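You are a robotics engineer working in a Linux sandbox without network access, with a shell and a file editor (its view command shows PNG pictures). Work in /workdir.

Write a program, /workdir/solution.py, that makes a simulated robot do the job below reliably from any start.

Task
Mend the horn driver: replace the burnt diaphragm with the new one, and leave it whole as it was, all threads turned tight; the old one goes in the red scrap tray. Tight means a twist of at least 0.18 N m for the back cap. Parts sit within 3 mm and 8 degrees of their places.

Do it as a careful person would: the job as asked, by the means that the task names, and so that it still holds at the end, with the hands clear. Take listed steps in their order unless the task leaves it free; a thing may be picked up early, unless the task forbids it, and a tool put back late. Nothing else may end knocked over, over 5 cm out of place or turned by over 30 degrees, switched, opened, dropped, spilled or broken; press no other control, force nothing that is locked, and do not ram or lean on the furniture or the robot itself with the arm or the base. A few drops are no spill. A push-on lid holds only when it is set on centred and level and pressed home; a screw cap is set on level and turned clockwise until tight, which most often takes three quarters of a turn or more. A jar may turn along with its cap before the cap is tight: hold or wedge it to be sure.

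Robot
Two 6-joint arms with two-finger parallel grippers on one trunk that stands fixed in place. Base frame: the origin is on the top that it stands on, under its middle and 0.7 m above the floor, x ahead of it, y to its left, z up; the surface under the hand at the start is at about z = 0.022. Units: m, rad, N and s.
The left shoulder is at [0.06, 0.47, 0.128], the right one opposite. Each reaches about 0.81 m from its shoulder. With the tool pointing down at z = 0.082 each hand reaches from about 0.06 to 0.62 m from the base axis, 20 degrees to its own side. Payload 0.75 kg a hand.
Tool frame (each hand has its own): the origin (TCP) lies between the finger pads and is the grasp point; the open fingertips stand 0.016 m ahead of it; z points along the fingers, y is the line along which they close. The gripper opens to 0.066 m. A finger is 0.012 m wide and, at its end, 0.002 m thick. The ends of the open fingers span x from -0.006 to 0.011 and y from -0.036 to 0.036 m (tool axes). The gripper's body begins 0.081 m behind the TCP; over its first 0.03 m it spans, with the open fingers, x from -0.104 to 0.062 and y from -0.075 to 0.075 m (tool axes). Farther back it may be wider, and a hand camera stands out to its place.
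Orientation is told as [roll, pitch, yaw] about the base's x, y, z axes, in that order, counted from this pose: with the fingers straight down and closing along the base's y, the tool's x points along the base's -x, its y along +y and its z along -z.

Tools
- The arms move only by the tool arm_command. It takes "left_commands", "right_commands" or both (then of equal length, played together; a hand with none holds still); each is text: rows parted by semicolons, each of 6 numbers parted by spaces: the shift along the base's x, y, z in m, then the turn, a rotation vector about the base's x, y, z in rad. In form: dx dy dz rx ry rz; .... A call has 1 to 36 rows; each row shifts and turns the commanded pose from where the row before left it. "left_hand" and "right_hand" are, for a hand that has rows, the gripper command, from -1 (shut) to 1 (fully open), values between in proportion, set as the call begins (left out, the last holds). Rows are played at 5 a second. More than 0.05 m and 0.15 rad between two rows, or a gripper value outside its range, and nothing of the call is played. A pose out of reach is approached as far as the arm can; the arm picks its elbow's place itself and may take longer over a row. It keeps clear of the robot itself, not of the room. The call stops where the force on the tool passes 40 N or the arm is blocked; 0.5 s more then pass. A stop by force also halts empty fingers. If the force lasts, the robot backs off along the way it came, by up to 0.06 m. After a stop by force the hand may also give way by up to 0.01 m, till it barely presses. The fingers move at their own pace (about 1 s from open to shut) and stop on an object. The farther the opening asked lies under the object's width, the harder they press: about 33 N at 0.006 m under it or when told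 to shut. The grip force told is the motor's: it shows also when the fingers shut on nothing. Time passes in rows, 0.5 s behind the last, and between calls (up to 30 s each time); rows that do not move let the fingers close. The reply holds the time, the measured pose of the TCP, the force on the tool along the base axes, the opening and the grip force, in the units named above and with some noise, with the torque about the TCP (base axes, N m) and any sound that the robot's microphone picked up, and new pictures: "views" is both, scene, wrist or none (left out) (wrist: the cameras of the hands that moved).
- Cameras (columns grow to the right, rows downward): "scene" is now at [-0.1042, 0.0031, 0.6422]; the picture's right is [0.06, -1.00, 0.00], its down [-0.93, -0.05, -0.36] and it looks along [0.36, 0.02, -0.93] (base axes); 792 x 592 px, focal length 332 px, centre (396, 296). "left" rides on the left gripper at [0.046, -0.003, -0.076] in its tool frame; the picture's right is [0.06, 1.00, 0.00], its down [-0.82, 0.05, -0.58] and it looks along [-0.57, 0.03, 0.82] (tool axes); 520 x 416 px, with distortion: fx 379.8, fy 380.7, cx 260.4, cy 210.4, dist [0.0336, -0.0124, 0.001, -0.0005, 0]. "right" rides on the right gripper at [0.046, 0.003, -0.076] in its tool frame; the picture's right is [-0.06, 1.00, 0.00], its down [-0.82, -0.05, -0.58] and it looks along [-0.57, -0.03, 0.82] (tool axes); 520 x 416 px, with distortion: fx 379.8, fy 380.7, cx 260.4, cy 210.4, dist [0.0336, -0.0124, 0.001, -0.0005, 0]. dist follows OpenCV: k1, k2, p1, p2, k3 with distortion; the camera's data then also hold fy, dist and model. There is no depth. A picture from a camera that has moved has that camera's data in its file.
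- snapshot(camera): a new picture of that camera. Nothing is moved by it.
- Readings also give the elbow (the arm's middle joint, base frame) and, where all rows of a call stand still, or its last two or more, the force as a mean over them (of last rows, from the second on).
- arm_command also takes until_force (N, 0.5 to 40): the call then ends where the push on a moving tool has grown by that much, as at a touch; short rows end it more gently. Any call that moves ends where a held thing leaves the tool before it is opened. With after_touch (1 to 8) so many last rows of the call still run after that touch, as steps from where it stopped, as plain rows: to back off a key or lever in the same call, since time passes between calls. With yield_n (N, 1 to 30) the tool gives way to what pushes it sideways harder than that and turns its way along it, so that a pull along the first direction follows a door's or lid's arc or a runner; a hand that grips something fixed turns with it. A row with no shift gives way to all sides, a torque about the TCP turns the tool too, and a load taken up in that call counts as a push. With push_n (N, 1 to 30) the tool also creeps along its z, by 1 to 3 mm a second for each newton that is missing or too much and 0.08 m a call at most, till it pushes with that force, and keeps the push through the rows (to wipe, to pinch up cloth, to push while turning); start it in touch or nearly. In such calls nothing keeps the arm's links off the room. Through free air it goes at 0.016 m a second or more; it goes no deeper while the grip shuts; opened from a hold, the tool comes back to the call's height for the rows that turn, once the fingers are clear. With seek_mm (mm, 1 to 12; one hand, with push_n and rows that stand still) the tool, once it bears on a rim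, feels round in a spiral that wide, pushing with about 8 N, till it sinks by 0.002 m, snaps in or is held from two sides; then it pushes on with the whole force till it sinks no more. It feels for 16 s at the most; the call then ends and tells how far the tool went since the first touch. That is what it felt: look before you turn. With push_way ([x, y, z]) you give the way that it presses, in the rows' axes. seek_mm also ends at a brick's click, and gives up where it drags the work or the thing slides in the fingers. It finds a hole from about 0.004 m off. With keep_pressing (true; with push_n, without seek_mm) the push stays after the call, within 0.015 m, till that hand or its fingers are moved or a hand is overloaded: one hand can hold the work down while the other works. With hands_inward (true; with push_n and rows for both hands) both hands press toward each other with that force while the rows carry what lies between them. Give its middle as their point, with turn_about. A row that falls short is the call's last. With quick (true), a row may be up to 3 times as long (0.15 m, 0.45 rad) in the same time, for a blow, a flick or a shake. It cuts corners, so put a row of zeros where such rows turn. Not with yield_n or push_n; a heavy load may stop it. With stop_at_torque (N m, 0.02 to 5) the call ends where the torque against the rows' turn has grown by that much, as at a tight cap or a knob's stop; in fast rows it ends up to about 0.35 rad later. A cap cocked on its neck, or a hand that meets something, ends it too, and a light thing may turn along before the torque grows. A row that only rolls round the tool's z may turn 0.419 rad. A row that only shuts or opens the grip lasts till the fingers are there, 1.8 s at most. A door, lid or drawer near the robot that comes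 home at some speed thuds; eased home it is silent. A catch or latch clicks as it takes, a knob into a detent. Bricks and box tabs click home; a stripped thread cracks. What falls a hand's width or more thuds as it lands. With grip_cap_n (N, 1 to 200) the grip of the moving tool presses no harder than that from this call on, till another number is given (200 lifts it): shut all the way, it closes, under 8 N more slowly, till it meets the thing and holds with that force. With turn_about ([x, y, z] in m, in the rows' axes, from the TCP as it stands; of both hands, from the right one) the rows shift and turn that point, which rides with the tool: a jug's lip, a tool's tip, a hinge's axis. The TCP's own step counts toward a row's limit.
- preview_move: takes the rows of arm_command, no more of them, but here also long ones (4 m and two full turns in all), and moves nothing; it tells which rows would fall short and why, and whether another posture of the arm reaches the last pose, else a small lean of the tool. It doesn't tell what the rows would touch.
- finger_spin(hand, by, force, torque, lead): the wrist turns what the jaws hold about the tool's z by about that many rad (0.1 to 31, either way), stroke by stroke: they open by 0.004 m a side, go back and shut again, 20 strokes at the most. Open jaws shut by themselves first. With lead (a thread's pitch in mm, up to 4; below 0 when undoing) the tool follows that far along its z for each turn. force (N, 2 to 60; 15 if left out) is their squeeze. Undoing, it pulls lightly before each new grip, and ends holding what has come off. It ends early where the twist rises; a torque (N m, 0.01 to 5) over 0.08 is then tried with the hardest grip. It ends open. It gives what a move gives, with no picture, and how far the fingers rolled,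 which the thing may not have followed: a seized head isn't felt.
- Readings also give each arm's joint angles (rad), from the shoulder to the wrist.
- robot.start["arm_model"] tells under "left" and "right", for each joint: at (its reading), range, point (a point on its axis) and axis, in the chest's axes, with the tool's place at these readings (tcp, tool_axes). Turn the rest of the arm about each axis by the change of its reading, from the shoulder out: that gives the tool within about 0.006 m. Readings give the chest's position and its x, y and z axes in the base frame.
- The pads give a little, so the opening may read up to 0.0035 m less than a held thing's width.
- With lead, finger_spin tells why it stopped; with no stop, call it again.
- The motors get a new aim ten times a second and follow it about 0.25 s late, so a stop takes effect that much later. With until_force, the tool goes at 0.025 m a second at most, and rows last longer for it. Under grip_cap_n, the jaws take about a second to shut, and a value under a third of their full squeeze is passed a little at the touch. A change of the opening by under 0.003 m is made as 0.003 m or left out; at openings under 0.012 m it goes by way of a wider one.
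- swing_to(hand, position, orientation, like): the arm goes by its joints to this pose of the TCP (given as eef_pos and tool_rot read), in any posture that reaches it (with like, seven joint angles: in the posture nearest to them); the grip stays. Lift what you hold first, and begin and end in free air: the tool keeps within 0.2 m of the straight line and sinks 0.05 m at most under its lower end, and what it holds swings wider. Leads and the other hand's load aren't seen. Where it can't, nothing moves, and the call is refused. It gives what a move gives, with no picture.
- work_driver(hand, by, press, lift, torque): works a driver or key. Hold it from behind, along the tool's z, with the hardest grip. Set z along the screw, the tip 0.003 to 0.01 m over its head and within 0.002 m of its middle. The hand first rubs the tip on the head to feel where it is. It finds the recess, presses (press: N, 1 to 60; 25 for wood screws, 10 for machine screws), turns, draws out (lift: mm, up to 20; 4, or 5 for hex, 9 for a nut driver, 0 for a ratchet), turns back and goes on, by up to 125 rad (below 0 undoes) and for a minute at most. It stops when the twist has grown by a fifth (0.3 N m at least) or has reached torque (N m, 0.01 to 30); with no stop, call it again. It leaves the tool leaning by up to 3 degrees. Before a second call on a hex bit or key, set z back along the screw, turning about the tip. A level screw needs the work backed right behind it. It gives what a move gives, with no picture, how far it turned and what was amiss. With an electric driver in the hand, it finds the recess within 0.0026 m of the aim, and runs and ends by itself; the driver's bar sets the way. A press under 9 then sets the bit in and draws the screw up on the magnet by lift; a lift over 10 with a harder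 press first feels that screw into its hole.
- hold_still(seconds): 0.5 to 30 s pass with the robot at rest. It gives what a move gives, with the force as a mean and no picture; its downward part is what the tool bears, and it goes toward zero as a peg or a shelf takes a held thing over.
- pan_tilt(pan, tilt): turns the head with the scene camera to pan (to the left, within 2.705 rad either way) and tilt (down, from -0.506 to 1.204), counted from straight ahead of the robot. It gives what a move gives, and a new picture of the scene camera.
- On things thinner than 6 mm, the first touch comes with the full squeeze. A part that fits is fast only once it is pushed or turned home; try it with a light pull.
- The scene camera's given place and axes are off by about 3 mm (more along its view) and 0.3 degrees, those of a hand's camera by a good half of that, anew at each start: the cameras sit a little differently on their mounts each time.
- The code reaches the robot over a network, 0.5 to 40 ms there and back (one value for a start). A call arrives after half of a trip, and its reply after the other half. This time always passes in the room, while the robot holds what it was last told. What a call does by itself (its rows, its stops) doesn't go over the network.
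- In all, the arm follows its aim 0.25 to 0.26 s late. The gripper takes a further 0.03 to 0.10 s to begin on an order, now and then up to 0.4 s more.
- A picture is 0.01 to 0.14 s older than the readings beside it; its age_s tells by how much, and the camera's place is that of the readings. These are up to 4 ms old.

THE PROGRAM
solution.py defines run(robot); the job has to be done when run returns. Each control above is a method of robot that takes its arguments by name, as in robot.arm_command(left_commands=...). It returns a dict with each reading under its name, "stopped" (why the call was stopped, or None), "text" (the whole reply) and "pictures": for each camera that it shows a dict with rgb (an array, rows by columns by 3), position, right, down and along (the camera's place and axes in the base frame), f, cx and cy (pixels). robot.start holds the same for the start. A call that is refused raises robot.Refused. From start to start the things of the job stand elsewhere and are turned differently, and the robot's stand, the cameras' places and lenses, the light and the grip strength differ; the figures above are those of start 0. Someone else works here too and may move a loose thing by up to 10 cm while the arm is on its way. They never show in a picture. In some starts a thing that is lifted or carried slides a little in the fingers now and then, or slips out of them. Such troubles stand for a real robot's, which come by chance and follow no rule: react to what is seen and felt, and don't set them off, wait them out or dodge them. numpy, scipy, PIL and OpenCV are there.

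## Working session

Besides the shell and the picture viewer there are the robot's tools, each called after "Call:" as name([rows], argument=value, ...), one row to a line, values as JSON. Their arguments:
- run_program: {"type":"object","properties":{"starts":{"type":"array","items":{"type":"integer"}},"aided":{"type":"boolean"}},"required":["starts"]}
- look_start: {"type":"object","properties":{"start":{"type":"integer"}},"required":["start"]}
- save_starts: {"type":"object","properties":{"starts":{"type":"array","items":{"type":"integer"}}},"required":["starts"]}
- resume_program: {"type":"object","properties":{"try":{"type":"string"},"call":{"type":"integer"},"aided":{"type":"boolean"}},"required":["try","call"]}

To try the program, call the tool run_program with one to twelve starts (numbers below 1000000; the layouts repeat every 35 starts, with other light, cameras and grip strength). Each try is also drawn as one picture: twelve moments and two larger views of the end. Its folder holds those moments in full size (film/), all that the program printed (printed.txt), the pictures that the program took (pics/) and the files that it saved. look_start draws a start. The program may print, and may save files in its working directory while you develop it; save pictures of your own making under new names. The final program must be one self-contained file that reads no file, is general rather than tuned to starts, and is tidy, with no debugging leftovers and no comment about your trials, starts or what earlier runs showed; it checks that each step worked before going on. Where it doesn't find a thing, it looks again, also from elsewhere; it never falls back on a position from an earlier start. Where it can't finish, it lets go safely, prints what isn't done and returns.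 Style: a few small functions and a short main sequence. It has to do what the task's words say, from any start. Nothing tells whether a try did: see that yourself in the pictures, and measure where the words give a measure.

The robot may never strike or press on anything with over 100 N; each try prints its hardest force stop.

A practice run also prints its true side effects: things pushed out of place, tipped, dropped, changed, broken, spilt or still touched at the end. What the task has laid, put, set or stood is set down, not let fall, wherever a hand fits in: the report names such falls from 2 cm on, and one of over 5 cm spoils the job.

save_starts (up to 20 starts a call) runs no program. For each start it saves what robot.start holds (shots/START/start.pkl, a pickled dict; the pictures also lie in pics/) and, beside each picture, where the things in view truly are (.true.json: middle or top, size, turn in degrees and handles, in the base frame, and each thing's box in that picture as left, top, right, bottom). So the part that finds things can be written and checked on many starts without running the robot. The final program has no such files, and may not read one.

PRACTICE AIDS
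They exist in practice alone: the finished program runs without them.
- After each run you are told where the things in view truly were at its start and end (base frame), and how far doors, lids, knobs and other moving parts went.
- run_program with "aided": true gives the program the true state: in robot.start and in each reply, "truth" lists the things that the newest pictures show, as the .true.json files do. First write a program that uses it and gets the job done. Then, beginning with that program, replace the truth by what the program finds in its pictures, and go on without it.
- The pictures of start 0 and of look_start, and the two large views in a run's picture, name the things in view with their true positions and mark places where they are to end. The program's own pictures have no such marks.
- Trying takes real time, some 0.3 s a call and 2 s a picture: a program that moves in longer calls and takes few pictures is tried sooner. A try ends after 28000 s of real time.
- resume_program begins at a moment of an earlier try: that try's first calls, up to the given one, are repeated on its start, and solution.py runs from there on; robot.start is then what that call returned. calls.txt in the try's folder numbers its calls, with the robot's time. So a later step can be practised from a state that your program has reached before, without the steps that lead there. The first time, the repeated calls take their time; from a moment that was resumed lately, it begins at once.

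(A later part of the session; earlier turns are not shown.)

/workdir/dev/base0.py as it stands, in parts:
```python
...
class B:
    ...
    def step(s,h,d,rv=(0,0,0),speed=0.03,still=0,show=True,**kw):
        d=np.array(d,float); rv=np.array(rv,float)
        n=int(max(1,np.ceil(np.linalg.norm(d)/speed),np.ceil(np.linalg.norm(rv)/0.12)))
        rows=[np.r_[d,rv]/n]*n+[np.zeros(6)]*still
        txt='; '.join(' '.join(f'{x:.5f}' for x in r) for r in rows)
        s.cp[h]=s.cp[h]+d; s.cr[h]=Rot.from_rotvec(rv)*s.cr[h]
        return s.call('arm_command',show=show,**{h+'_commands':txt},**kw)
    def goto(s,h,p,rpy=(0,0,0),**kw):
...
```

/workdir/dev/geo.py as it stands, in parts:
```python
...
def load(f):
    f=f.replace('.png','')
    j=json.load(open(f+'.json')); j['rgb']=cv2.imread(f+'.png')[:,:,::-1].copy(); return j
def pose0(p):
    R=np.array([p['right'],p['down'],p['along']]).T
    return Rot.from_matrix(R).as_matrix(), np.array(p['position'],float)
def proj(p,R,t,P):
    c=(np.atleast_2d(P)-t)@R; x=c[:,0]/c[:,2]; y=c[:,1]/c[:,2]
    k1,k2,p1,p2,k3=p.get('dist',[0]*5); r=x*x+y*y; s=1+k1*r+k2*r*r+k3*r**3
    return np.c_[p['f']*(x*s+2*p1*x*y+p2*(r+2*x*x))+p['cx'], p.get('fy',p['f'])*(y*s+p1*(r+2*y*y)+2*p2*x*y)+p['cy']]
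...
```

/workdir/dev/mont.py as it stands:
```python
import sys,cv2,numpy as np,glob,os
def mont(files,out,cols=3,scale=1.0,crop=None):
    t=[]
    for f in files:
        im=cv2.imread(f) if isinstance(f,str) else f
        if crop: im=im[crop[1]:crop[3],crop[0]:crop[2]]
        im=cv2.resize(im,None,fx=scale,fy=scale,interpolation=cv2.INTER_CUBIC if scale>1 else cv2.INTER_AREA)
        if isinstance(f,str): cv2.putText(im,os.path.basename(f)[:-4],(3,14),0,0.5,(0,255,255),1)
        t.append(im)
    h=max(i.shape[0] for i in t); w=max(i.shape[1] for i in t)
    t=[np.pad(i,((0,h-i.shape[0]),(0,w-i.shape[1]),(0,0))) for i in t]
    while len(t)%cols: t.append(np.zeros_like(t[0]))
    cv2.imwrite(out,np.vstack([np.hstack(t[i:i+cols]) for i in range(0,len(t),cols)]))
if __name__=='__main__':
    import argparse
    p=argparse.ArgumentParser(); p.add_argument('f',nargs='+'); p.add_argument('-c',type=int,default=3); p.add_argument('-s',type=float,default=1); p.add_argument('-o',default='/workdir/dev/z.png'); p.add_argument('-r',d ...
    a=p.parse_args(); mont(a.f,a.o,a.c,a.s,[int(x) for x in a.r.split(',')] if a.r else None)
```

```bash
cd /workdir; d=$(ls -d runs/* | tail -1); grep -v "new diaph" $d/printed.txt | sed "s/'size': [^]]*], //; s/right cmd//" | paste -s -d' ' | sed -E 's/ ([0-9]+ >>)/\n\1/g; s/ +/ /g; s/arm_command//g; s/stopped None//g' | cut -c1-330
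```

```text
1 >>  {} t 2.6  left cmd [0.17 0.25 0.22] [-0. 0. 0.] pos [0.1724, 0.2472, 0.2264] [-0.007, -0.007, 0.002] F [2.4, -2.7, 1.3] M [-0.1, -0.01, -0.02] w 0.066 0.1 T {'name': 'back cap', 'centre': [0.14, -0.05, 0.067], 'yaw': -90.0, 'tilt': 0, 'foot_top_z': [0.045, 0.09]}
2 >>  {} t 4.7  [ 0.18 -0.15 0.26] [-0. 0. -0.] pos [0.1792, -0.1524, 0.2591] [-0.009, -0.002, 0.004] F [-1.1, -3.1, -2.5] M [0.01, 0.04, 0.01] w 0.066 0.0 T {'name': 'back cap', 'centre': [0.14, -0.05, 0.067], 'yaw': -90.0, 'tilt': 0, 'foot_top_z': [0.045, 0.09]}
3 >>  {} t 6.8  [ 0.137 -0.044 0.14 ] [ 0. -0.04 -0. ] pos [0.1374, -0.0462, 0.1382] [-0.012, -0.045, 0.005] F [-1.1, -4.4, 0.0] M [-0.12, 0.06, 0.02] w 0.066 0.0 T {'name': 'back cap', 'centre': [0.14, -0.05, 0.067], 'yaw': -90.0, 'tilt': 0, 'foot_top_z': [0.045, 0.09]}
4 >>  {'views': 'wrist'} t 9.8  [ 0.137 -0.044 0.14 ] [ 0.037 -0.014 -1.2 ] pos [0.1365, -0.0463, 0.1385] [0.038, -0.042, -1.199] F [-1.4, -2.0, -0.5] M [0.02, -0.09, 0.0] w 0.066 0.2 T {'name': 'back cap', 'centre': [0.14, -0.05, 0.067], 'yaw': -90.0, 'tilt': 0, 'foot_top_z': [0.045, 0.09]}
5 >>  {'views': 'wrist'} t 12.2  [ 0.137 -0.044 0.14 ] [ 0.016 -0.037 -0.4 ] pos [0.1367, -0.0448, 0.1381] [0.006, -0.054, -0.4] F [0.2, 0.3, -0.1] M [0.1, -0.03, 0.01] w 0.066 0.1 T {'name': 'back cap', 'centre': [0.14, -0.05, 0.067], 'yaw': -90.0, 'tilt': 0, 'foot_top_z': [0.045, 0.09]}
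6 >>  {'views': 'wrist'} t 14.5  [ 0.137 -0.044 0.14 ] [-0.016 -0.037 0.4 ] pos [0.1359, -0.0447, 0.1354] [-0.028, -0.037, 0.399] F [0.0, 0.6, -0.7] M [0.1, -0.06, 0.01] w 0.066 0.0 T {'name': 'back cap', 'centre': [0.14, -0.05, 0.067], 'yaw': -90.0, 'tilt': 0, 'foot_top_z': [0.045, 0.09]}
7 >>  {'views': 'wrist'} t 16.9  [ 0.137 -0.044 0.14 ] [-0.037 -0.014 1.2 ] pos [0.1353, -0.0451, 0.1354] [-0.035, -0.002, 1.203] F [0.8, 0.8, -1.3] M [0.1, -0.04, 0.03] w 0.066 0.0 T {'name': 'back cap', 'centre': [0.14, -0.05, 0.067], 'yaw': -90.0, 'tilt': 0, 'foot_top_z': [0.045, 0.09]}
8 >>  {'views': 'wrist'} t 19.2  [ 0.137 -0.044 0.14 ] [-0.036 0.017 2. ] pos [0.1364, -0.046, 0.1363] [-0.014, 0.023, 1.997] F [-0.5, -2.9, -1.4] M [0.17, -0.06, 0.04] w 0.066 0.1 T {'name': 'back cap', 'centre': [0.14, -0.05, 0.067], 'yaw': -90.0, 'tilt': 0, 'foot_top_z': [0.045, 0.09]}
9 >>  {} t 25.2  [ 0.137 -0.044 0.14 ] [ 0.037 -0.014 -1.2 ] pos [0.1369, -0.0465, 0.1375] [0.037, -0.045, -1.201] F [-0.3, -4.9, -1.5] M [0.07, 0.07, -0.02] w 0.066 0.0 T {'name': 'back cap', 'centre': [0.14, -0.05, 0.067], 'yaw': -90.0, 'tilt': 0, 'foot_top_z': [0.045, 0.09]}
10 >>  {'views': 'wrist'} t 27.1  [ 0.137 -0.044 0.091] [ 0.037 -0.014 -1.2 ] pos [0.1378, -0.044, 0.0937] [0.042, -0.037, -1.202] F [-0.3, 0.6, 2.2] M [-0.12, 0.03, -0.02] w 0.066 0.1 T {'name': 'back cap', 'centre': [0.14, -0.05, 0.067], 'yaw': -90.0, 'tilt': 0, 'foot_top_z': [0.045, 0.09]}
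11 >>  {'right_hand': -1} t 28.9  [ 0.137 -0.044 0.091] [ 0.037 -0.014 -1.2 ] pos [0.1388, -0.0433, 0.0934] [0.045, -0.033, -1.201] F [1.1, 5.4, 9.8] M [-0.27, 0.37, 0.03] w 0.0403 32.0 T {'name': 'back cap', 'centre': [0.14, -0.05, 0.067], 'yaw': -90.0, 'tilt': 0, 'foot_top_z': [0.045, 0.09]}
12 >>  {} t 34.8  [ 0.137 -0.044 0.092] [-0.037 0.014 1.94 ] pos [0.1399, -0.0458, 0.0942] [-0.039, 0.014, 1.934] F [-0.7, -5.3, 3.2] M [0.24, -0.68, -0.01] w 0.0403 32.4 T {'name': 'back cap', 'centre': [0.14, -0.05, 0.068], 'yaw': 89.0, 'tilt': 0, 'foot_top_z': [0.046, 0.091]}
13 >>  {'views': 'wrist'} t 36.8  [ 0.137 -0.044 0.102] [-0.037 0.014 1.94 ] pos [0.1387, -0.0469, 0.0943] [-0.03, 0.024, 1.944] F [0.8, -0.7, -11.8] M [0.4, -0.72, 0.02] w 0.0406 32.7 T {'name': 'back cap', 'centre': [0.139, -0.051, 0.068], 'yaw': 90.0, 'tilt': 0, 'foot_top_z': [0.046, 0.091]}
14 >>  {} t 37.7  [ 0.137 -0.044 0.092] [-0.037 0.014 1.94 ] pos [0.1388, -0.0469, 0.0943] [-0.03, 0.024, 1.944] F [0.0, -4.7, 10.8] M [-0.09, -0.56, -0.02] w 0.0406 32.6 T {'name': 'back cap', 'centre': [0.139, -0.051, 0.068], 'yaw': 90.0, 'tilt': 0, 'foot_top_z': [0.046, 0.091]}
15 >>  {'right_hand': 0.8} t 39.1  [ 0.137 -0.044 0.092] [-0.037 0.014 1.94 ] pos [0.1371, -0.0447, 0.0926] [-0.026, 0.012, 1.941] F [1.2, 1.5, 0.9] M [-0.08, -0.04, 0.0] w 0.0595 0.0 T {'name': 'back cap', 'centre': [0.139, -0.051, 0.068], 'yaw': 90.0, 'tilt': 0, 'foot_top_z': [0.046, 0.091]}
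16 >>  {} t 45.0  [ 0.137 -0.044 0.092] [ 0.037 -0.014 -1.2 ] pos [0.1352, -0.0468, 0.0899] [0.038, -0.042, -1.19] F [-0.6, -4.5, 0.2] M [0.11, -0.09, 0.01] w 0.0595 0.2 T {'name': 'back cap', 'centre': [0.139, -0.051, 0.068], 'yaw': 84.0, 'tilt': 0, 'foot_top_z': [0.046, 0.091]}
17 >>  {'right_hand': -1} t 46.8  [ 0.137 -0.044 0.092] [ 0.037 -0.014 -1.2 ] pos [0.1386, -0.0467, 0.0898] [0.042, -0.042, -1.203] F [0.3, -4.3, 1.3] M [0.23, -0.22, 0.06] w 0.0403 33.4 T {'name': 'back cap', 'centre': [0.139, -0.051, 0.068], 'yaw': 81.0, 'tilt': 0, 'foot_top_z': [0.046, 0.091]}
18 >>  {} t 52.7  [ 0.137 -0.044 0.093] [-0.037 0.014 1.94 ] pos [0.1378, -0.0451, 0.0903] [-0.036, 0.016, 1.943] F [-1.8, -2.2, 2.2] M [0.33, -0.97, -0.01] w 0.0403 32.9 T {'name': 'back cap', 'centre': [0.139, -0.051, 0.069], 'yaw': -99.0, 'tilt': 0, 'foot_top_z': [0.047, 0.092]}
19 >>  {'views': 'wrist'} t 54.6  [ 0.137 -0.044 0.103] [-0.037 0.014 1.94 ] pos [0.1366, -0.0479, 0.0905] [-0.025, 0.028, 1.948] F [1.0, -0.2, -13.2] M [0.47, -0.5, 0.04] w 0.0406 32.7 T {'name': 'back cap', 'centre': [0.137, -0.054, 0.07], 'yaw': -99.0, 'tilt': 0, 'foot_top_z': [0.047, 0.092]}
20 >>  {} t 55.6  [ 0.137 -0.044 0.093] [-0.037 0.014 1.94 ] pos [0.1366, -0.0479, 0.0905] [-0.025, 0.028, 1.948] F [-1.9, -5.7, 6.7] M [0.05, -0.87, -0.03] w 0.0403 32.8 T {'name': 'back cap', 'centre': [0.137, -0.054, 0.07], 'yaw': -99.0, 'tilt': 0, 'foot_top_z': [0.047, 0.092]}
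21 >>  {'right_hand': 0.8} t 57.1  [ 0.137 -0.044 0.093] [-0.037 0.014 1.94 ] pos [0.1357, -0.0455, 0.091] [-0.019, 0.012, 1.941] F [0.1, -0.5, 1.8] M [-0.09, 0.06, 0.03] w 0.0595 0.0 T {'name': 'back cap', 'centre': [0.137, -0.054, 0.069], 'yaw': -89.0, 'tilt': 0, 'foot_top_z': [0.047, 0.092]}
22 >>  {} t 63.1  [ 0.137 -0.044 0.093] [ 0.037 -0.014 -1.2 ] pos [0.1367, -0.0474, 0.0899] [0.038, -0.041, -1.195] F [-1.3, -5.6, 1.0] M [0.07, 0.07, 0.01] w 0.0595 0.4 T {'name': 'back cap', 'centre': [0.137, -0.054, 0.069], 'yaw': -133.0, 'tilt': 0, 'foot_top_z': [0.047, 0.092]}
23 >>  {'right_hand': -1} t 64.8  [ 0.137 -0.044 0.093] [ 0.037 -0.014 -1.2 ] pos [0.1356, -0.0469, 0.0904] [0.037, -0.042, -1.196] F [-0.7, -5.5, 2.9] M [0.06, 0.26, -0.01] w 0.0403 32.8 T {'name': 'back cap', 'centre': [0.137, -0.054, 0.069], 'yaw': -136.0, 'tilt': 0, 'foot_top_z': [0.047, 0.092]}
24 >>  {} t 70.8  [ 0.137 -0.044 0.094] [-0.037 0.014 1.94 ] pos [0.1362, -0.0493, 0.0912] [-0.03, 0.028, 1.946] F [-1.9, -9.4, 2.2] M [0.34, -0.99, -0.03] w 0.0403 33.1 T {'name': 'back cap', 'centre': [0.136, -0.053, 0.07], 'yaw': 45.0, 'tilt': 0, 'foot_top_z': [0.048, 0.093]}
25 >>  {'views': 'wrist'} t 72.7  [ 0.137 -0.044 0.104] [-0.037 0.014 1.94 ] pos [0.1367, -0.0491, 0.0915] [-0.023, 0.035, 1.948] F [-0.9, -4.2, -12.0] M [0.5, -0.59, 0.03] w 0.0406 32.9 T {'name': 'back cap', 'centre': [0.136, -0.053, 0.071], 'yaw': 45.0, 'tilt': 1, 'foot_top_z': [0.048, 0.094]}
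26 >>  {} t 73.7  [ 0.137 -0.044 0.094] [-0.037 0.014 1.94 ] pos [0.1367, -0.0491, 0.0914] [-0.023, 0.035, 1.946] F [-2.2, -7.1, 9.6] M [-0.04, -0.94, -0.03] w 0.0403 32.9 T {'name': 'back cap', 'centre': [0.136, -0.053, 0.071], 'yaw': 45.0, 'tilt': 1, 'foot_top_z': [0.048, 0.094]}
27 >>  {'right_hand': 0.8} t 75.2  [ 0.137 -0.044 0.094] [-0.037 0.014 1.94 ] pos [0.1292, -0.0444, 0.0918] [-0.015, 0.009, 1.957] F [-1.3, 0.0, 3.9] M [-0.03, -0.05, -0.02] w 0.059 0.1 T {'name': 'back cap', 'centre': [0.136, -0.053, 0.07], 'yaw': 60.0, 'tilt': 0, 'foot_top_z': [0.048, 0.093]}
28 >>  {} t 81.2  [ 0.137 -0.044 0.094] [ 0.037 -0.014 -1.2 ] pos [0.1377, -0.0478, 0.0906] [0.04, -0.043, -1.194] F [-0.3, -6.0, 1.1] M [0.08, -0.02, 0.05] w 0.0593 0.0 T {'name': 'back cap', 'centre': [0.136, -0.053, 0.069], 'yaw': -86.0, 'tilt': 0, 'foot_top_z': [0.047, 0.092]}
29 >>  {'right_hand': -1} t 83.1  [ 0.137 -0.044 0.094] [ 0.037 -0.014 -1.2 ] pos [0.135, -0.048, 0.0906] [0.036, -0.043, -1.199] F [-1.7, -6.6, 4.0] M [0.1, 0.14, -0.03] w 0.0406 32.3 T {'name': 'back cap', 'centre': [0.136, -0.053, 0.069], 'yaw': -89.0, 'tilt': 0, 'foot_top_z': [0.047, 0.092]}
30 >>  {} t 89.1  [ 0.137 -0.044 0.095] [-0.037 0.014 1.94 ] pos [0.1346, -0.0469, 0.0914] [-0.035, 0.022, 1.947] F [-2.3, -3.1, 5.5] M [0.14, -1.07, 0.02] w 0.0406 32.8 T {'name': 'back cap', 'centre': [0.135, -0.053, 0.071], 'yaw': 91.0, 'tilt': 0, 'foot_top_z': [0.048, 0.093]}
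31 >>  {'views': 'wrist'} t 91.0  [ 0.137 -0.044 0.105] [-0.037 0.014 1.94 ] pos [0.1349, -0.0483, 0.0919] [-0.023, 0.03, 1.949] F [-0.7, -2.8, -14.8] M [0.5, -0.47, 0.03] w 0.0406 32.6 T {'name': 'back cap', 'centre': [0.135, -0.054, 0.071], 'yaw': 91.0, 'tilt': 1, 'foot_top_z': [0.048, 0.094]}
32 >>  {} t 92.0  [ 0.137 -0.044 0.095] [-0.037 0.014 1.94 ] pos [0.1349, -0.0483, 0.0918] [-0.023, 0.03, 1.949] F [-2.7, -5.6, 7.6] M [-0.04, -0.87, 0.0] w 0.0406 33.0 T {'name': 'back cap', 'centre': [0.135, -0.054, 0.071], 'yaw': 91.0, 'tilt': 1, 'foot_top_z': [0.048, 0.094]}
33 >>  {'right_hand': 0.8} t 93.3  [ 0.137 -0.044 0.095] [-0.037 0.014 1.94 ] pos [0.1355, -0.0467, 0.0921] [-0.021, 0.018, 1.939] F [0.2, -2.1, 1.3] M [-0.1, 0.02, 0.01] w 0.0595 0.0 T {'name': 'back cap', 'centre': [0.134, -0.054, 0.07], 'yaw': 99.0, 'tilt': 0, 'foot_top_z': [0.048, 0.093]}
34 >>  {} t 99.3  [ 0.137 -0.044 0.095] [ 0.037 -0.014 -1.2 ] pos [0.1365, -0.0484, 0.0909] [0.04, -0.042, -1.199] F [-1.4, -6.5, 1.5] M [-0.01, 0.01, 0.07] w 0.0595 0.2 T {'name': 'back cap', 'centre': [0.134, -0.054, 0.07], 'yaw': 0.0, 'tilt': 0, 'foot_top_z': [0.047, 0.092]}
35 >>  {'right_hand': -1} t 101.1  [ 0.137 -0.044 0.095] [ 0.037 -0.014 -1.2 ] pos [0.1333, -0.0474, 0.0913] [0.035, -0.042, -1.195] F [-2.1, -7.8, 2.2] M [0.11, 0.0, -0.01] w 0.0406 32.8 T {'name': 'back cap', 'centre': [0.134, -0.054, 0.07], 'yaw': -4.0, 'tilt': 0, 'foot_top_z': [0.047, 0.092]}
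36 >>  {} t 107.0  [ 0.137 -0.044 0.096] [-0.037 0.014 1.94 ] pos [0.1342, -0.0487, 0.092] [-0.03, 0.028, 1.946] F [-2.7, -11.7, 3.9] M [0.43, -1.0, 0.0] w 0.0406 33.4 T {'name': 'back cap', 'centre': [0.134, -0.053, 0.071], 'yaw': 176.0, 'tilt': 1, 'foot_top_z': [0.048, 0.094]}
37 >>  {'views': 'wrist'} t 109.0  [ 0.137 -0.044 0.106] [-0.037 0.014 1.94 ] pos [0.1348, -0.0488, 0.0926] [-0.021, 0.033, 1.948] F [-0.9, -3.6, -14.4] M [0.43, -0.56, 0.0] w 0.0406 33.0 T {'name': 'back cap', 'centre': [0.135, -0.053, 0.072], 'yaw': 176.0, 'tilt': 1, 'foot_top_z': [0.049, 0.095]}
38 >>  {} t 109.9  [ 0.137 -0.044 0.096] [-0.037 0.014 1.94 ] pos [0.1349, -0.0488, 0.0925] [-0.021, 0.033, 1.948] F [-3.0, -5.8, 9.4] M [-0.1, -0.93, -0.04] w 0.0403 32.6 T {'name': 'back cap', 'centre': [0.135, -0.053, 0.072], 'yaw': 176.0, 'tilt': 1, 'foot_top_z': [0.049, 0.095]}
39 >>  {'right_hand': 0.8} t 111.3  [ 0.137 -0.044 0.096] [-0.037 0.014 1.94 ] pos [0.1294, -0.044, 0.0927] [-0.021, 0.011, 1.95] F [-2.0, 1.4, 5.2] M [-0.09, -0.09, 0.0] w 0.059 0.1 T {'name': 'back cap', 'centre': [0.134, -0.053, 0.071], 'yaw': -174.0, 'tilt': 0, 'foot_top_z': [0.048, 0.094]}
40 >>  {} t 117.3  [ 0.137 -0.044 0.096] [ 0.037 -0.014 -1.2 ] pos [0.138, -0.0481, 0.0911] [0.038, -0.044, -1.19] F [-0.2, -5.4, 0.8] M [0.04, -0.02, 0.05] w 0.0595 0.1 T {'name': 'back cap', 'centre': [0.134, -0.053, 0.07], 'yaw': 57.0, 'tilt': 0, 'foot_top_z': [0.048, 0.093]}
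41 >>  {'right_hand': -1} t 119.1  [ 0.137 -0.044 0.096] [ 0.037 -0.014 -1.2 ] pos [0.133, -0.0477, 0.0917] [0.033, -0.044, -1.191] F [-1.8, -7.2, 2.1] M [0.12, 0.13, 0.04] w 0.0406 32.9 T {'name': 'back cap', 'centre': [0.134, -0.053, 0.07], 'yaw': 52.0, 'tilt': 0, 'foot_top_z': [0.048, 0.093]}
42 >>  {} t 125.0  [ 0.137 -0.044 0.097] [-0.037 0.014 1.94 ] pos [0.1334, -0.0475, 0.0924] [-0.032, 0.024, 1.95] F [-3.3, -8.0, 5.9] M [0.15, -1.06, 0.0] w 0.0406 33.2 T {'name': 'back cap', 'centre': [0.134, -0.053, 0.071], 'yaw': -129.0, 'tilt': 0, 'foot_top_z': [0.049, 0.094]}
43 >>  {'views': 'wrist'} t 127.0  [ 0.137 -0.044 0.107] [-0.037 0.014 1.94 ] pos [0.1338, -0.0477, 0.0926] [-0.023, 0.028, 1.951] F [-0.9, -1.5, -11.8] M [0.44, -0.55, 0.05] w 0.0406 33.2 T {'name': 'back cap', 'centre': [0.134, -0.053, 0.072], 'yaw': -129.0, 'tilt': 1, 'foot_top_z': [0.049, 0.095]}
44 >>  {} t 127.9  [ 0.137 -0.044 0.097] [-0.037 0.014 1.94 ] pos [0.1339, -0.0477, 0.0925] [-0.023, 0.028, 1.951] F [-3.3, -5.1, 9.8] M [-0.13, -0.98, -0.03] w 0.0406 32.8 T {'name': 'back cap', 'centre': [0.134, -0.053, 0.072], 'yaw': -129.0, 'tilt': 1, 'foot_top_z': [0.049, 0.095]}
45 >>  {'right_hand': 0.8} t 129.3  [ 0.137 -0.044 0.097] [-0.037 0.014 1.94 ] pos [0.1265, -0.0445, 0.0929] [-0.019, 0.012, 1.957] F [-4.3, -0.3, 7.6] M [-0.13, -0.13, -0.07] w 0.0588 0.1 T {'name': 'back cap', 'centre': [0.133, -0.053, 0.071], 'yaw': -119.0, 'tilt': 0, 'foot_top_z': [0.049, 0.094]}
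46 >>  {} t 135.2  [ 0.137 -0.044 0.097] [ 0.037 -0.014 -1.2 ] pos [0.1368, -0.0475, 0.0916] [0.04, -0.042, -1.19] F [-0.4, -5.9, 3.1] M [0.0, 0.08, 0.03] w 0.0595 0.2 T {'name': 'back cap', 'centre': [0.133, -0.053, 0.07], 'yaw': 95.0, 'tilt': 0, 'foot_top_z': [0.048, 0.093]}
47 >>  {'right_hand': -1} t 137.0  [ 0.137 -0.044 0.097] [ 0.037 -0.014 -1.2 ] pos [0.1323, -0.0469, 0.0916] [0.035, -0.04, -1.194] F [-1.5, -4.8, 6.5] M [-0.03, -0.02, 0.0] w 0.0403 33.2 T {'name': 'back cap', 'centre': [0.133, -0.053, 0.07], 'yaw': 89.0, 'tilt': 0, 'foot_top_z': [0.048, 0.093]}
48 >>  {} t 142.9  [ 0.137 -0.044 0.098] [-0.037 0.014 1.94 ] pos [0.1324, -0.0473, 0.0923] [-0.031, 0.023, 1.951] F [-3.1, -8.1, 7.1] M [0.07, -1.1, 0.02] w 0.0403 33.0 T {'name': 'back cap', 'centre': [0.133, -0.052, 0.072], 'yaw': -91.0, 'tilt': 0, 'foot_top_z': [0.049, 0.094]}
49 >>  {'views': 'wrist'} t 144.8  [ 0.137 -0.044 0.108] [-0.037 0.014 1.94 ] pos [0.1332, -0.0473, 0.093] [-0.023, 0.026, 1.953] F [-1.5, -2.4, -11.8] M [0.35, -0.5, 0.07] w 0.0403 32.6 T {'name': 'back cap', 'centre': [0.133, -0.052, 0.072], 'yaw': -91.0, 'tilt': 1, 'foot_top_z': [0.049, 0.095]}
50 >>  {} t 145.8  [ 0.137 -0.044 0.098] [-0.037 0.014 1.94 ] pos [0.1332, -0.0473, 0.093] [-0.023, 0.025, 1.953] F [-3.0, -6.4, 10.7] M [-0.08, -0.93, 0.03] w 0.0403 33.1 T {'name': 'back cap', 'centre': [0.133, -0.052, 0.072], 'yaw': -91.0, 'tilt': 1, 'foot_top_z': [0.049, 0.095]}
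51 >>  {'right_hand': 0.8} t 147.3  [ 0.137 -0.044 0.098] [-0.037 0.014 1.94 ] pos [0.1243, -0.0441, 0.093] [-0.017, 0.011, 1.962] F [-4.7, -1.2, 7.3] M [-0.17, -0.14, -0.04] w 0.0586 0.0 T {'name': 'back cap', 'centre': [0.132, -0.052, 0.072], 'yaw': -78.0, 'tilt': 0, 'foot_top_z': [0.049, 0.094]}
52 >>  {} t 153.3  [ 0.137 -0.044 0.098] [ 0.037 -0.014 -1.2 ] pos [0.137, -0.0474, 0.0917] [0.038, -0.042, -1.194] F [0.0, -6.9, 2.8] M [0.03, 0.06, 0.1] w 0.0595 0.5 T {'name': 'back cap', 'centre': [0.132, -0.052, 0.071], 'yaw': 137.0, 'tilt': 0, 'foot_top_z': [0.048, 0.093]}
53 >>  {'right_hand': -1} t 155.0  [ 0.137 -0.044 0.098] [ 0.037 -0.014 -1.2 ] pos [0.1317, -0.0467, 0.092] [0.037, -0.042, -1.192] F [-3.0, -4.7, 5.1] M [-0.05, 0.17, 0.0] w 0.0403 32.8 T {'name': 'back cap', 'centre': [0.132, -0.052, 0.071], 'yaw': 132.0, 'tilt': 0, 'foot_top_z': [0.048, 0.093]}
54 >>  {} t 161.0  [ 0.137 -0.044 0.099] [-0.037 0.014 1.94 ] pos [0.1319, -0.0457, 0.093] [-0.031, 0.019, 1.953] F [-3.1, -5.3, 5.7] M [0.28, -1.08, -0.07] w 0.0406 33.0 T {'name': 'back cap', 'centre': [0.133, -0.052, 0.072], 'yaw': -48.0, 'tilt': 0, 'foot_top_z': [0.049, 0.095]}
55 >>  {'views': 'wrist'} t 162.9  [ 0.137 -0.044 0.109] [-0.037 0.014 1.94 ] pos [0.1328, -0.0456, 0.0934] [-0.021, 0.024, 1.953] F [-0.5, -3.2, -10.9] M [0.52, -0.6, 0.05] w 0.0406 33.4 T {'name': 'back cap', 'centre': [0.133, -0.052, 0.072], 'yaw': -48.0, 'tilt': 1, 'foot_top_z': [0.049, 0.096]}
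56 >>  {} t 163.9  [ 0.137 -0.044 0.099] [-0.037 0.014 1.94 ] pos [0.1328, -0.0456, 0.0933] [-0.021, 0.024, 1.953] F [-4.0, -7.2, 10.1] M [0.03, -0.96, 0.01] w 0.0406 33.1 T {'name': 'back cap', 'centre': [0.133, -0.052, 0.072], 'yaw': -48.0, 'tilt': 1, 'foot_top_z': [0.049, 0.095]}
57 >>  {'right_hand': 0.8} t 165.4  [ 0.137 -0.044 0.099] [-0.037 0.014 1.94 ] pos [0.1244, -0.0423, 0.0933] [-0.018, 0.007, 1.962] F [-4.8, 2.1, 8.5] M [-0.12, -0.21, -0.05] w 0.0586 0.1 T {'name': 'back cap', 'centre': [0.132, -0.052, 0.072], 'yaw': -35.0, 'tilt': 0, 'foot_top_z': [0.049, 0.094]}
58 >>  {} t 171.4  [ 0.137 -0.044 0.099] [ 0.037 -0.014 -1.2 ] pos [0.1359, -0.0467, 0.0919] [0.039, -0.04, -1.192] F [-0.8, -4.4, 0.7] M [0.0, 0.03, 0.05] w 0.0595 0.2 T {'name': 'back cap', 'centre': [0.132, -0.052, 0.071], 'yaw': 159.0, 'tilt': 0, 'foot_top_z': [0.048, 0.093]}
59 >>  {'right_hand': -1} t 173.1  [ 0.137 -0.044 0.099] [ 0.037 -0.014 -1.2 ] pos [0.1317, -0.0463, 0.0923] [0.037, -0.04, -1.192] F [-2.2, -4.8, 4.5] M [0.05, 0.11, 0.03] w 0.0406 32.3 T {'name': 'back cap', 'centre': [0.132, -0.052, 0.071], 'yaw': 153.0, 'tilt': 0, 'foot_top_z': [0.048, 0.093]}
60 >>  {} t 179.1  [ 0.137 -0.044 0.1 ] [-0.037 0.014 1.94 ] pos [0.1321, -0.0459, 0.0928] [-0.032, 0.019, 1.953] F [-3.1, -5.3, 4.6] M [0.29, -1.02, -0.03] w 0.0406 32.7 T {'name': 'back cap', 'centre': [0.133, -0.052, 0.072], 'yaw': -27.0, 'tilt': 0, 'foot_top_z': [0.049, 0.095]}
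61 >>  {'views': 'wrist'} t 181.0  [ 0.137 -0.044 0.11 ] [-0.037 0.014 1.94 ] pos [0.1329, -0.0459, 0.0933] [-0.021, 0.026, 1.955] F [-0.1, -1.9, -11.6] M [0.53, -0.53, 0.05] w 0.0406 32.4 T {'name': 'back cap', 'centre': [0.133, -0.052, 0.073], 'yaw': -27.0, 'tilt': 1, 'foot_top_z': [0.049, 0.096]}
62 >>  {} t 182.0  [ 0.137 -0.044 0.1 ] [-0.037 0.014 1.94 ] pos [0.1326, -0.046, 0.0931] [-0.023, 0.023, 1.953] F [-2.1, -2.2, 10.4] M [-0.01, -1.0, -0.09] w 0.0406 32.8 T {'name': 'back cap', 'centre': [0.133, -0.052, 0.072], 'yaw': -27.0, 'tilt': 1, 'foot_top_z': [0.049, 0.095]}
63 >>  {'right_hand': 0.8} t 183.3  [ 0.137 -0.044 0.1 ] [-0.037 0.014 1.94 ] pos [0.1243, -0.043, 0.0935] [-0.017, 0.005, 1.963] F [-4.2, -0.6, 8.1] M [-0.01, -0.15, -0.05] w 0.0586 0.1 T {'name': 'back cap', 'centre': [0.132, -0.052, 0.072], 'yaw': -14.0, 'tilt': 0, 'foot_top_z': [0.049, 0.094]}
64 >>  {} t 189.3  [ 0.137 -0.044 0.1 ] [ 0.037 -0.014 -1.2 ] pos [0.1363, -0.0478, 0.0923] [0.038, -0.042, -1.197] F [0.1, -5.9, 3.2] M [0.02, 0.21, -0.02] w 0.0595 0.5 T {'name': 'back cap', 'centre': [0.132, -0.052, 0.071], 'yaw': -168.0, 'tilt': 0, 'foot_top_z': [0.048, 0.094]}
65 >>  {'views': 'both'} t 191.2  [ 0.137 -0.044 0.15 ] [ 0.037 -0.014 -1.2 ] pos [0.136, -0.0474, 0.1294] [0.03, -0.066, -1.201] F [0.5, 1.7, -1.6] M [0.07, 0.04, 0.01] w 0.0595 0.1 T {'name': 'back cap', 'centre': [0.132, -0.052, 0.071], 'yaw': -168.0, 'tilt': 0, 'foot_top_z': [0.049, 0.094]}
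66 >>  {'views': 'both'} t 192.8  [ 0.137 -0.044 0.15 ] [ 0. 0.04 -3.14] pos [0.1376, -0.0469, 0.1326] [0.044, -0.044, -1.637] F [-0.9, -1.1, -2.2] M [0.08, -0.09, 0.0] w 0.0595 0.1 # right hand out of reach, approached as far as the arm can: row 5 (row 5: joint 6 at its end (1 is at the shoulder); short by 0.002 m and 0.122 rad
```

```bash
cd /workdir; python3 - <<'E'
import pickle,glob,cv2,numpy as np
import sys; sys.path.insert(0,'dev')
from mont import mont
# median finger silhouettes from start pictures
for cam in ('left','right'):
    ims=[]
    for s in range(35):
        p=pickle.load(open(f'shots/{s}/start.pkl','rb'))['pictures'][cam]
        ims.append(p['rgb'][:,:,::-1])
        if s<12: print(cam,s,p['f'],p['fy'],p['cx'],p['cy'],p['dist'],p['rgb'].shape, pickle.load(open(f'shots/{s}/start.pkl','rb'))['pictures']['scene']['f'])
    if cam=='left': mont(ims[:12],'dev/z.png',4,0.7)
E
cd runs/006_start0/pics; ls *right.png | head -8;  python3 /workdir/dev/mont.py $(ls *right.png | sed -n 2,9p) -c 4 -s 0.75 -o /workdir/dev/z2.png
```

```text
left 0 379.8 380.7 260.4 210.4 [ 0.0336 -0.0124  0.001  -0.0005  0.    ] (416, 520, 3) 331.5
left 1 379.8 380.7 260.4 210.4 [ 0.0336 -0.0124  0.001  -0.0005  0.    ] (416, 520, 3) 315.7
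left 2 379.8 380.7 260.4 210.4 [ 0.0336 -0.0124  0.001  -0.0005  0.    ] (416, 520, 3) 366.1
left 3 379.8 380.7 260.4 210.4 [ 0.0336 -0.0124  0.001  -0.0005  0.    ] (416, 520, 3) 323.3
left 4 379.8 380.7 260.4 210.4 [ 0.0336 -0.0124  0.001  -0.0005  0.    ] (416, 520, 3) 345.7
left 5 379.8 380.7 260.4 210.4 [ 0.0336 -0.0124  0.001  -0.0005  0.    ] (416, 520, 3) 324.3
left 6 379.8 380.7 260.4 210.4 [ 0.0336 -0.0124  0.001  -0.0005  0.    ] (416, 520, 3) 392.3
left 7 379.8 380.7 260.4 210.4 [ 0.0336 -0.0124  0.001  -0.0005  0.    ] (416, 520, 3) 369.2
left 8 379.8 380.7 260.4 210.4 [ 0.0336 -0.0124  0.001  -0.0005  0.    ] (416, 520, 3) 375.9
left 9 379.8 380.7 260.4 210.4 [ 0.0336 -0.0124  0.001  -0.0005  0.    ] (416, 520, 3) 307.3
left 10 379.8 380.7 260.4 210.4 [ 0.0336 -0.0124  0.001  -0.0005  0.    ] (416, 520, 3) 360.3
left 11 379.8 380.7 260.4 210.4 [ 0.0336 -0.0124  0.001  -0.0005  0.    ] (416, 520, 3) 390.6
right 0 379.8 380.7 260.4 210.4 [ 0.0336 -0.0124  0.001  -0.0005  0.    ] (416, 520, 3) 331.5
right 1 379.8 380.7 260.4 210.4 [ 0.0336 -0.0124  0.001  -0.0005  0.    ] (416, 520, 3) 315.7
right 2 379.8 380.7 260.4 210.4 [ 0.0336 -0.0124  0.001  -0.0005  0.    ] (416, 520, 3) 366.1
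right 3 379.8 380.7 260.4 210.4 [ 0.0336 -0.0124  0.001  -0.0005  0.    ] (416, 520, 3) 323.3
right 4 379.8 380.7 260.4 210.4 [ 0.0336 -0.0124  0.001  -0.0005  0.    ] (416, 520, 3) 345.7
right 5 379.8 380.7 260.4 210.4 [ 0.0336 -0.0124  0.001  -0.0005  0.    ] (416, 520, 3) 324.3
right 6 379.8 380.7 260.4 210.4 [ 0.0336 -0.0124  0.001  -0.0005  0.    ] (416, 520, 3) 392.3
right 7 379.8 380.7 260.4 210.4 [ 0.0336 -0.0124  0.001  -0.0005  0.    ] (416, 520, 3) 369.2
right 8 379.8 380.7 260.4 210.4 [ 0.0336 -0.0124  0.001  -0.0005  0.    ] (416, 520, 3) 375.9
right 9 379.8 380.7 260.4 210.4 [ 0.0336 -0.0124  0.001  -0.0005  0.    ] (416, 520, 3) 307.3
right 10 379.8 380.7 260.4 210.4 [ 0.0336 -0.0124  0.001  -0.0005  0.    ] (416, 520, 3) 360.3
right 11 379.8 380.7 260.4 210.4 [ 0.0336 -0.0124  0.001  -0.0005  0.    ] (416, 520, 3) 390.6
000_right.png
005_right.png
006_right.png
008_right.png
009_right.png
010_right.png
014_right.png
018_right.png
```

View /workdir/dev/z2.png

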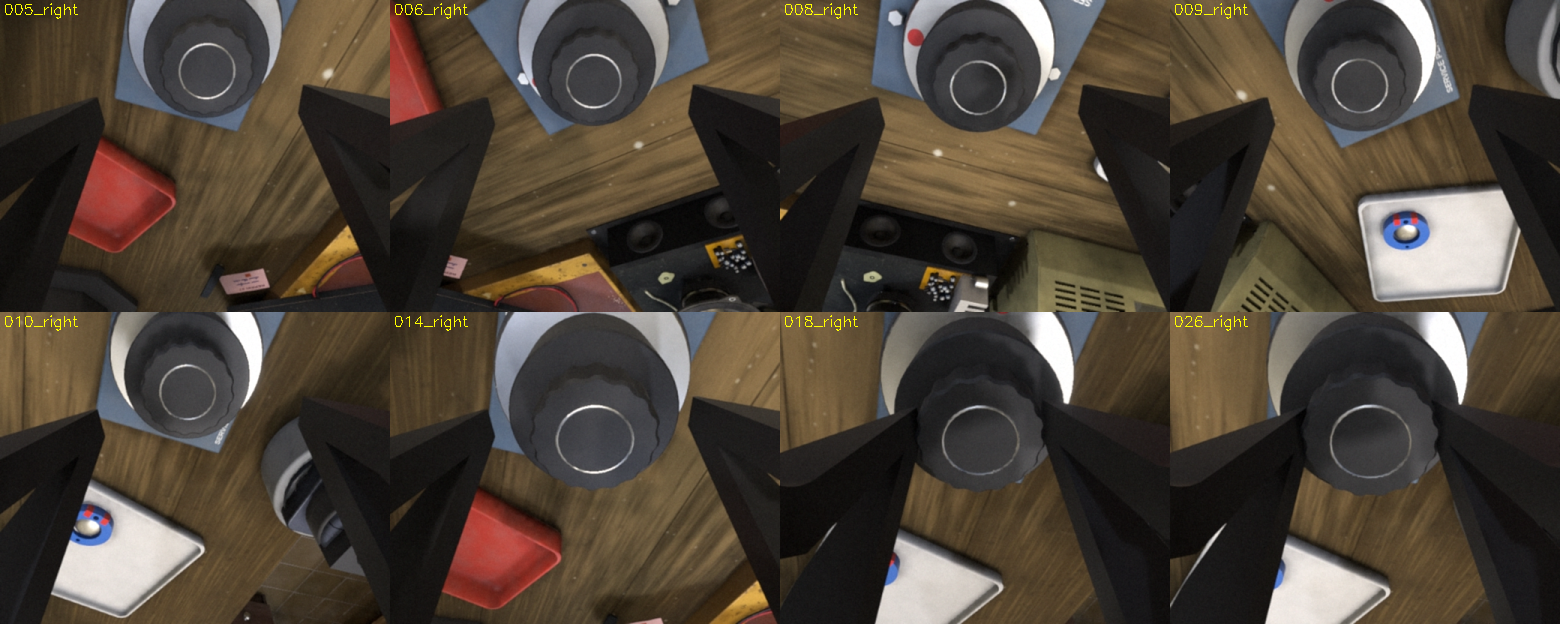

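View /workdir/dev/z.png

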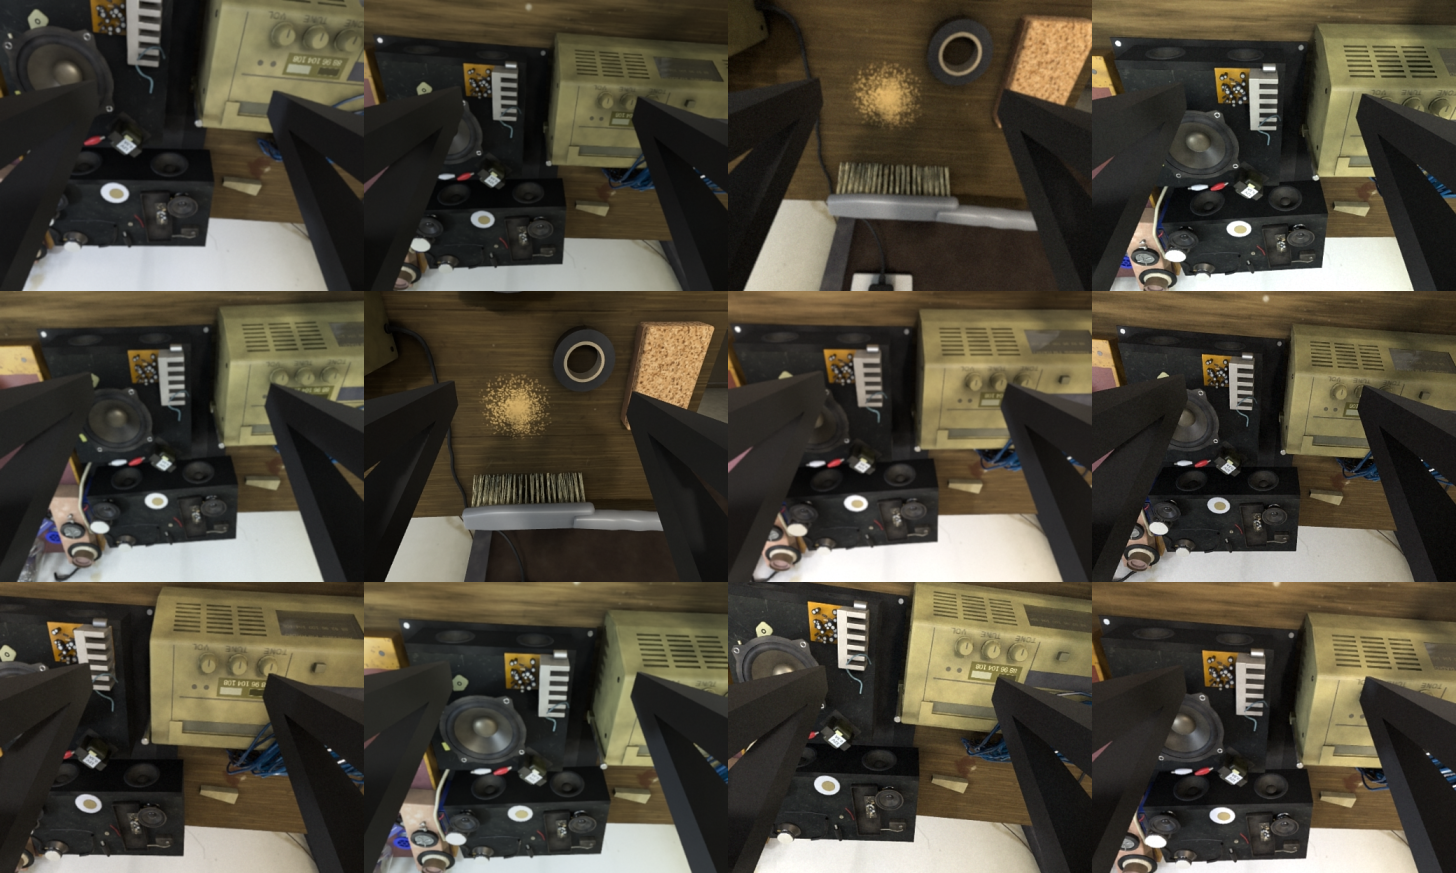

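```bash
cd /workdir; cat > dev/f1.py <<'E'
import sys,pickle; sys.path.insert(0,'dev')
from geo import *
from mont import mont
DOWN=np.diag([-1.,1,-1])
for cam in('left','right'):
  A=[]
  for s in range(35):
    st=pickle.load(open(f'shots/{s}/start.pkl','rb')); p=st['pictures'][cam]
    Rt=Rot.from_euler('xyz',st[cam+'_tool_rot']).as_matrix()@DOWN
    R,t=pose0(p); A.append(np.r_[Rt.T@(t-st[cam+'_eef_pos']),Rot.from_matrix(Rt.T@R).as_rotvec()])
  A=np.array(A); print(cam,A.mean(0).round(5),A.std(0).round(5))
  R=Rot.from_rotvec(A.mean(0)[3:]).as_matrix(); t=A.mean(0)[:3]
  print(R.T.round(4))
  print(proj(p,R,t,[[.011,-.033,.016],[-.006,-.033,.016],[.011,.033,.016],[-.006,.033,.016],[.006,-.033,.016],[.006,.033,.016],[0,0,0]]).round(1))
p=load('runs/006_start0/pics/005_right'); 
g=(255*(p['rgb'][:,:,::-1]/255.)**0.5).astype(np.uint8)
cv2.imwrite('dev/z.png',cv2.resize(g,None,fx=3,fy=3,interpolation=cv2.INTER_CUBIC))
E
python3 dev/f1.py
```

```text
left [ 0.04645 -0.00282 -0.07556 -0.48989 -0.46167  1.45971] [0.00033 0.00032 0.00017 0.0012  0.00146 0.00091]
[[ 5.960e-02  9.982e-01  1.000e-04]
 [-8.167e-01  4.890e-02 -5.749e-01]
 [-5.739e-01  3.420e-02  8.182e-01]]
[[129.7 108.2]
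 [138.5 169. ]
 [393.5 123.5]
 [377.4 181.5]
 [132.5 127.4]
 [388.4 141.8]
 [260.6 187.3]]
right [ 0.04645  0.00279 -0.07569 -0.46881 -0.49775  1.57457] [0.00039 0.0003  0.00019 0.00138 0.00142 0.00108]
[[-0.0599  0.9982 -0.    ]
 [-0.8168 -0.049  -0.5748]
 [-0.5738 -0.0344  0.8183]]
[[127.6 123.3]
 [143.6 181.3]
 [391.  108.1]
 [382.3 168.8]
 [132.6 141.6]
 [388.2 127.3]
 [260.4 187.1]]
```

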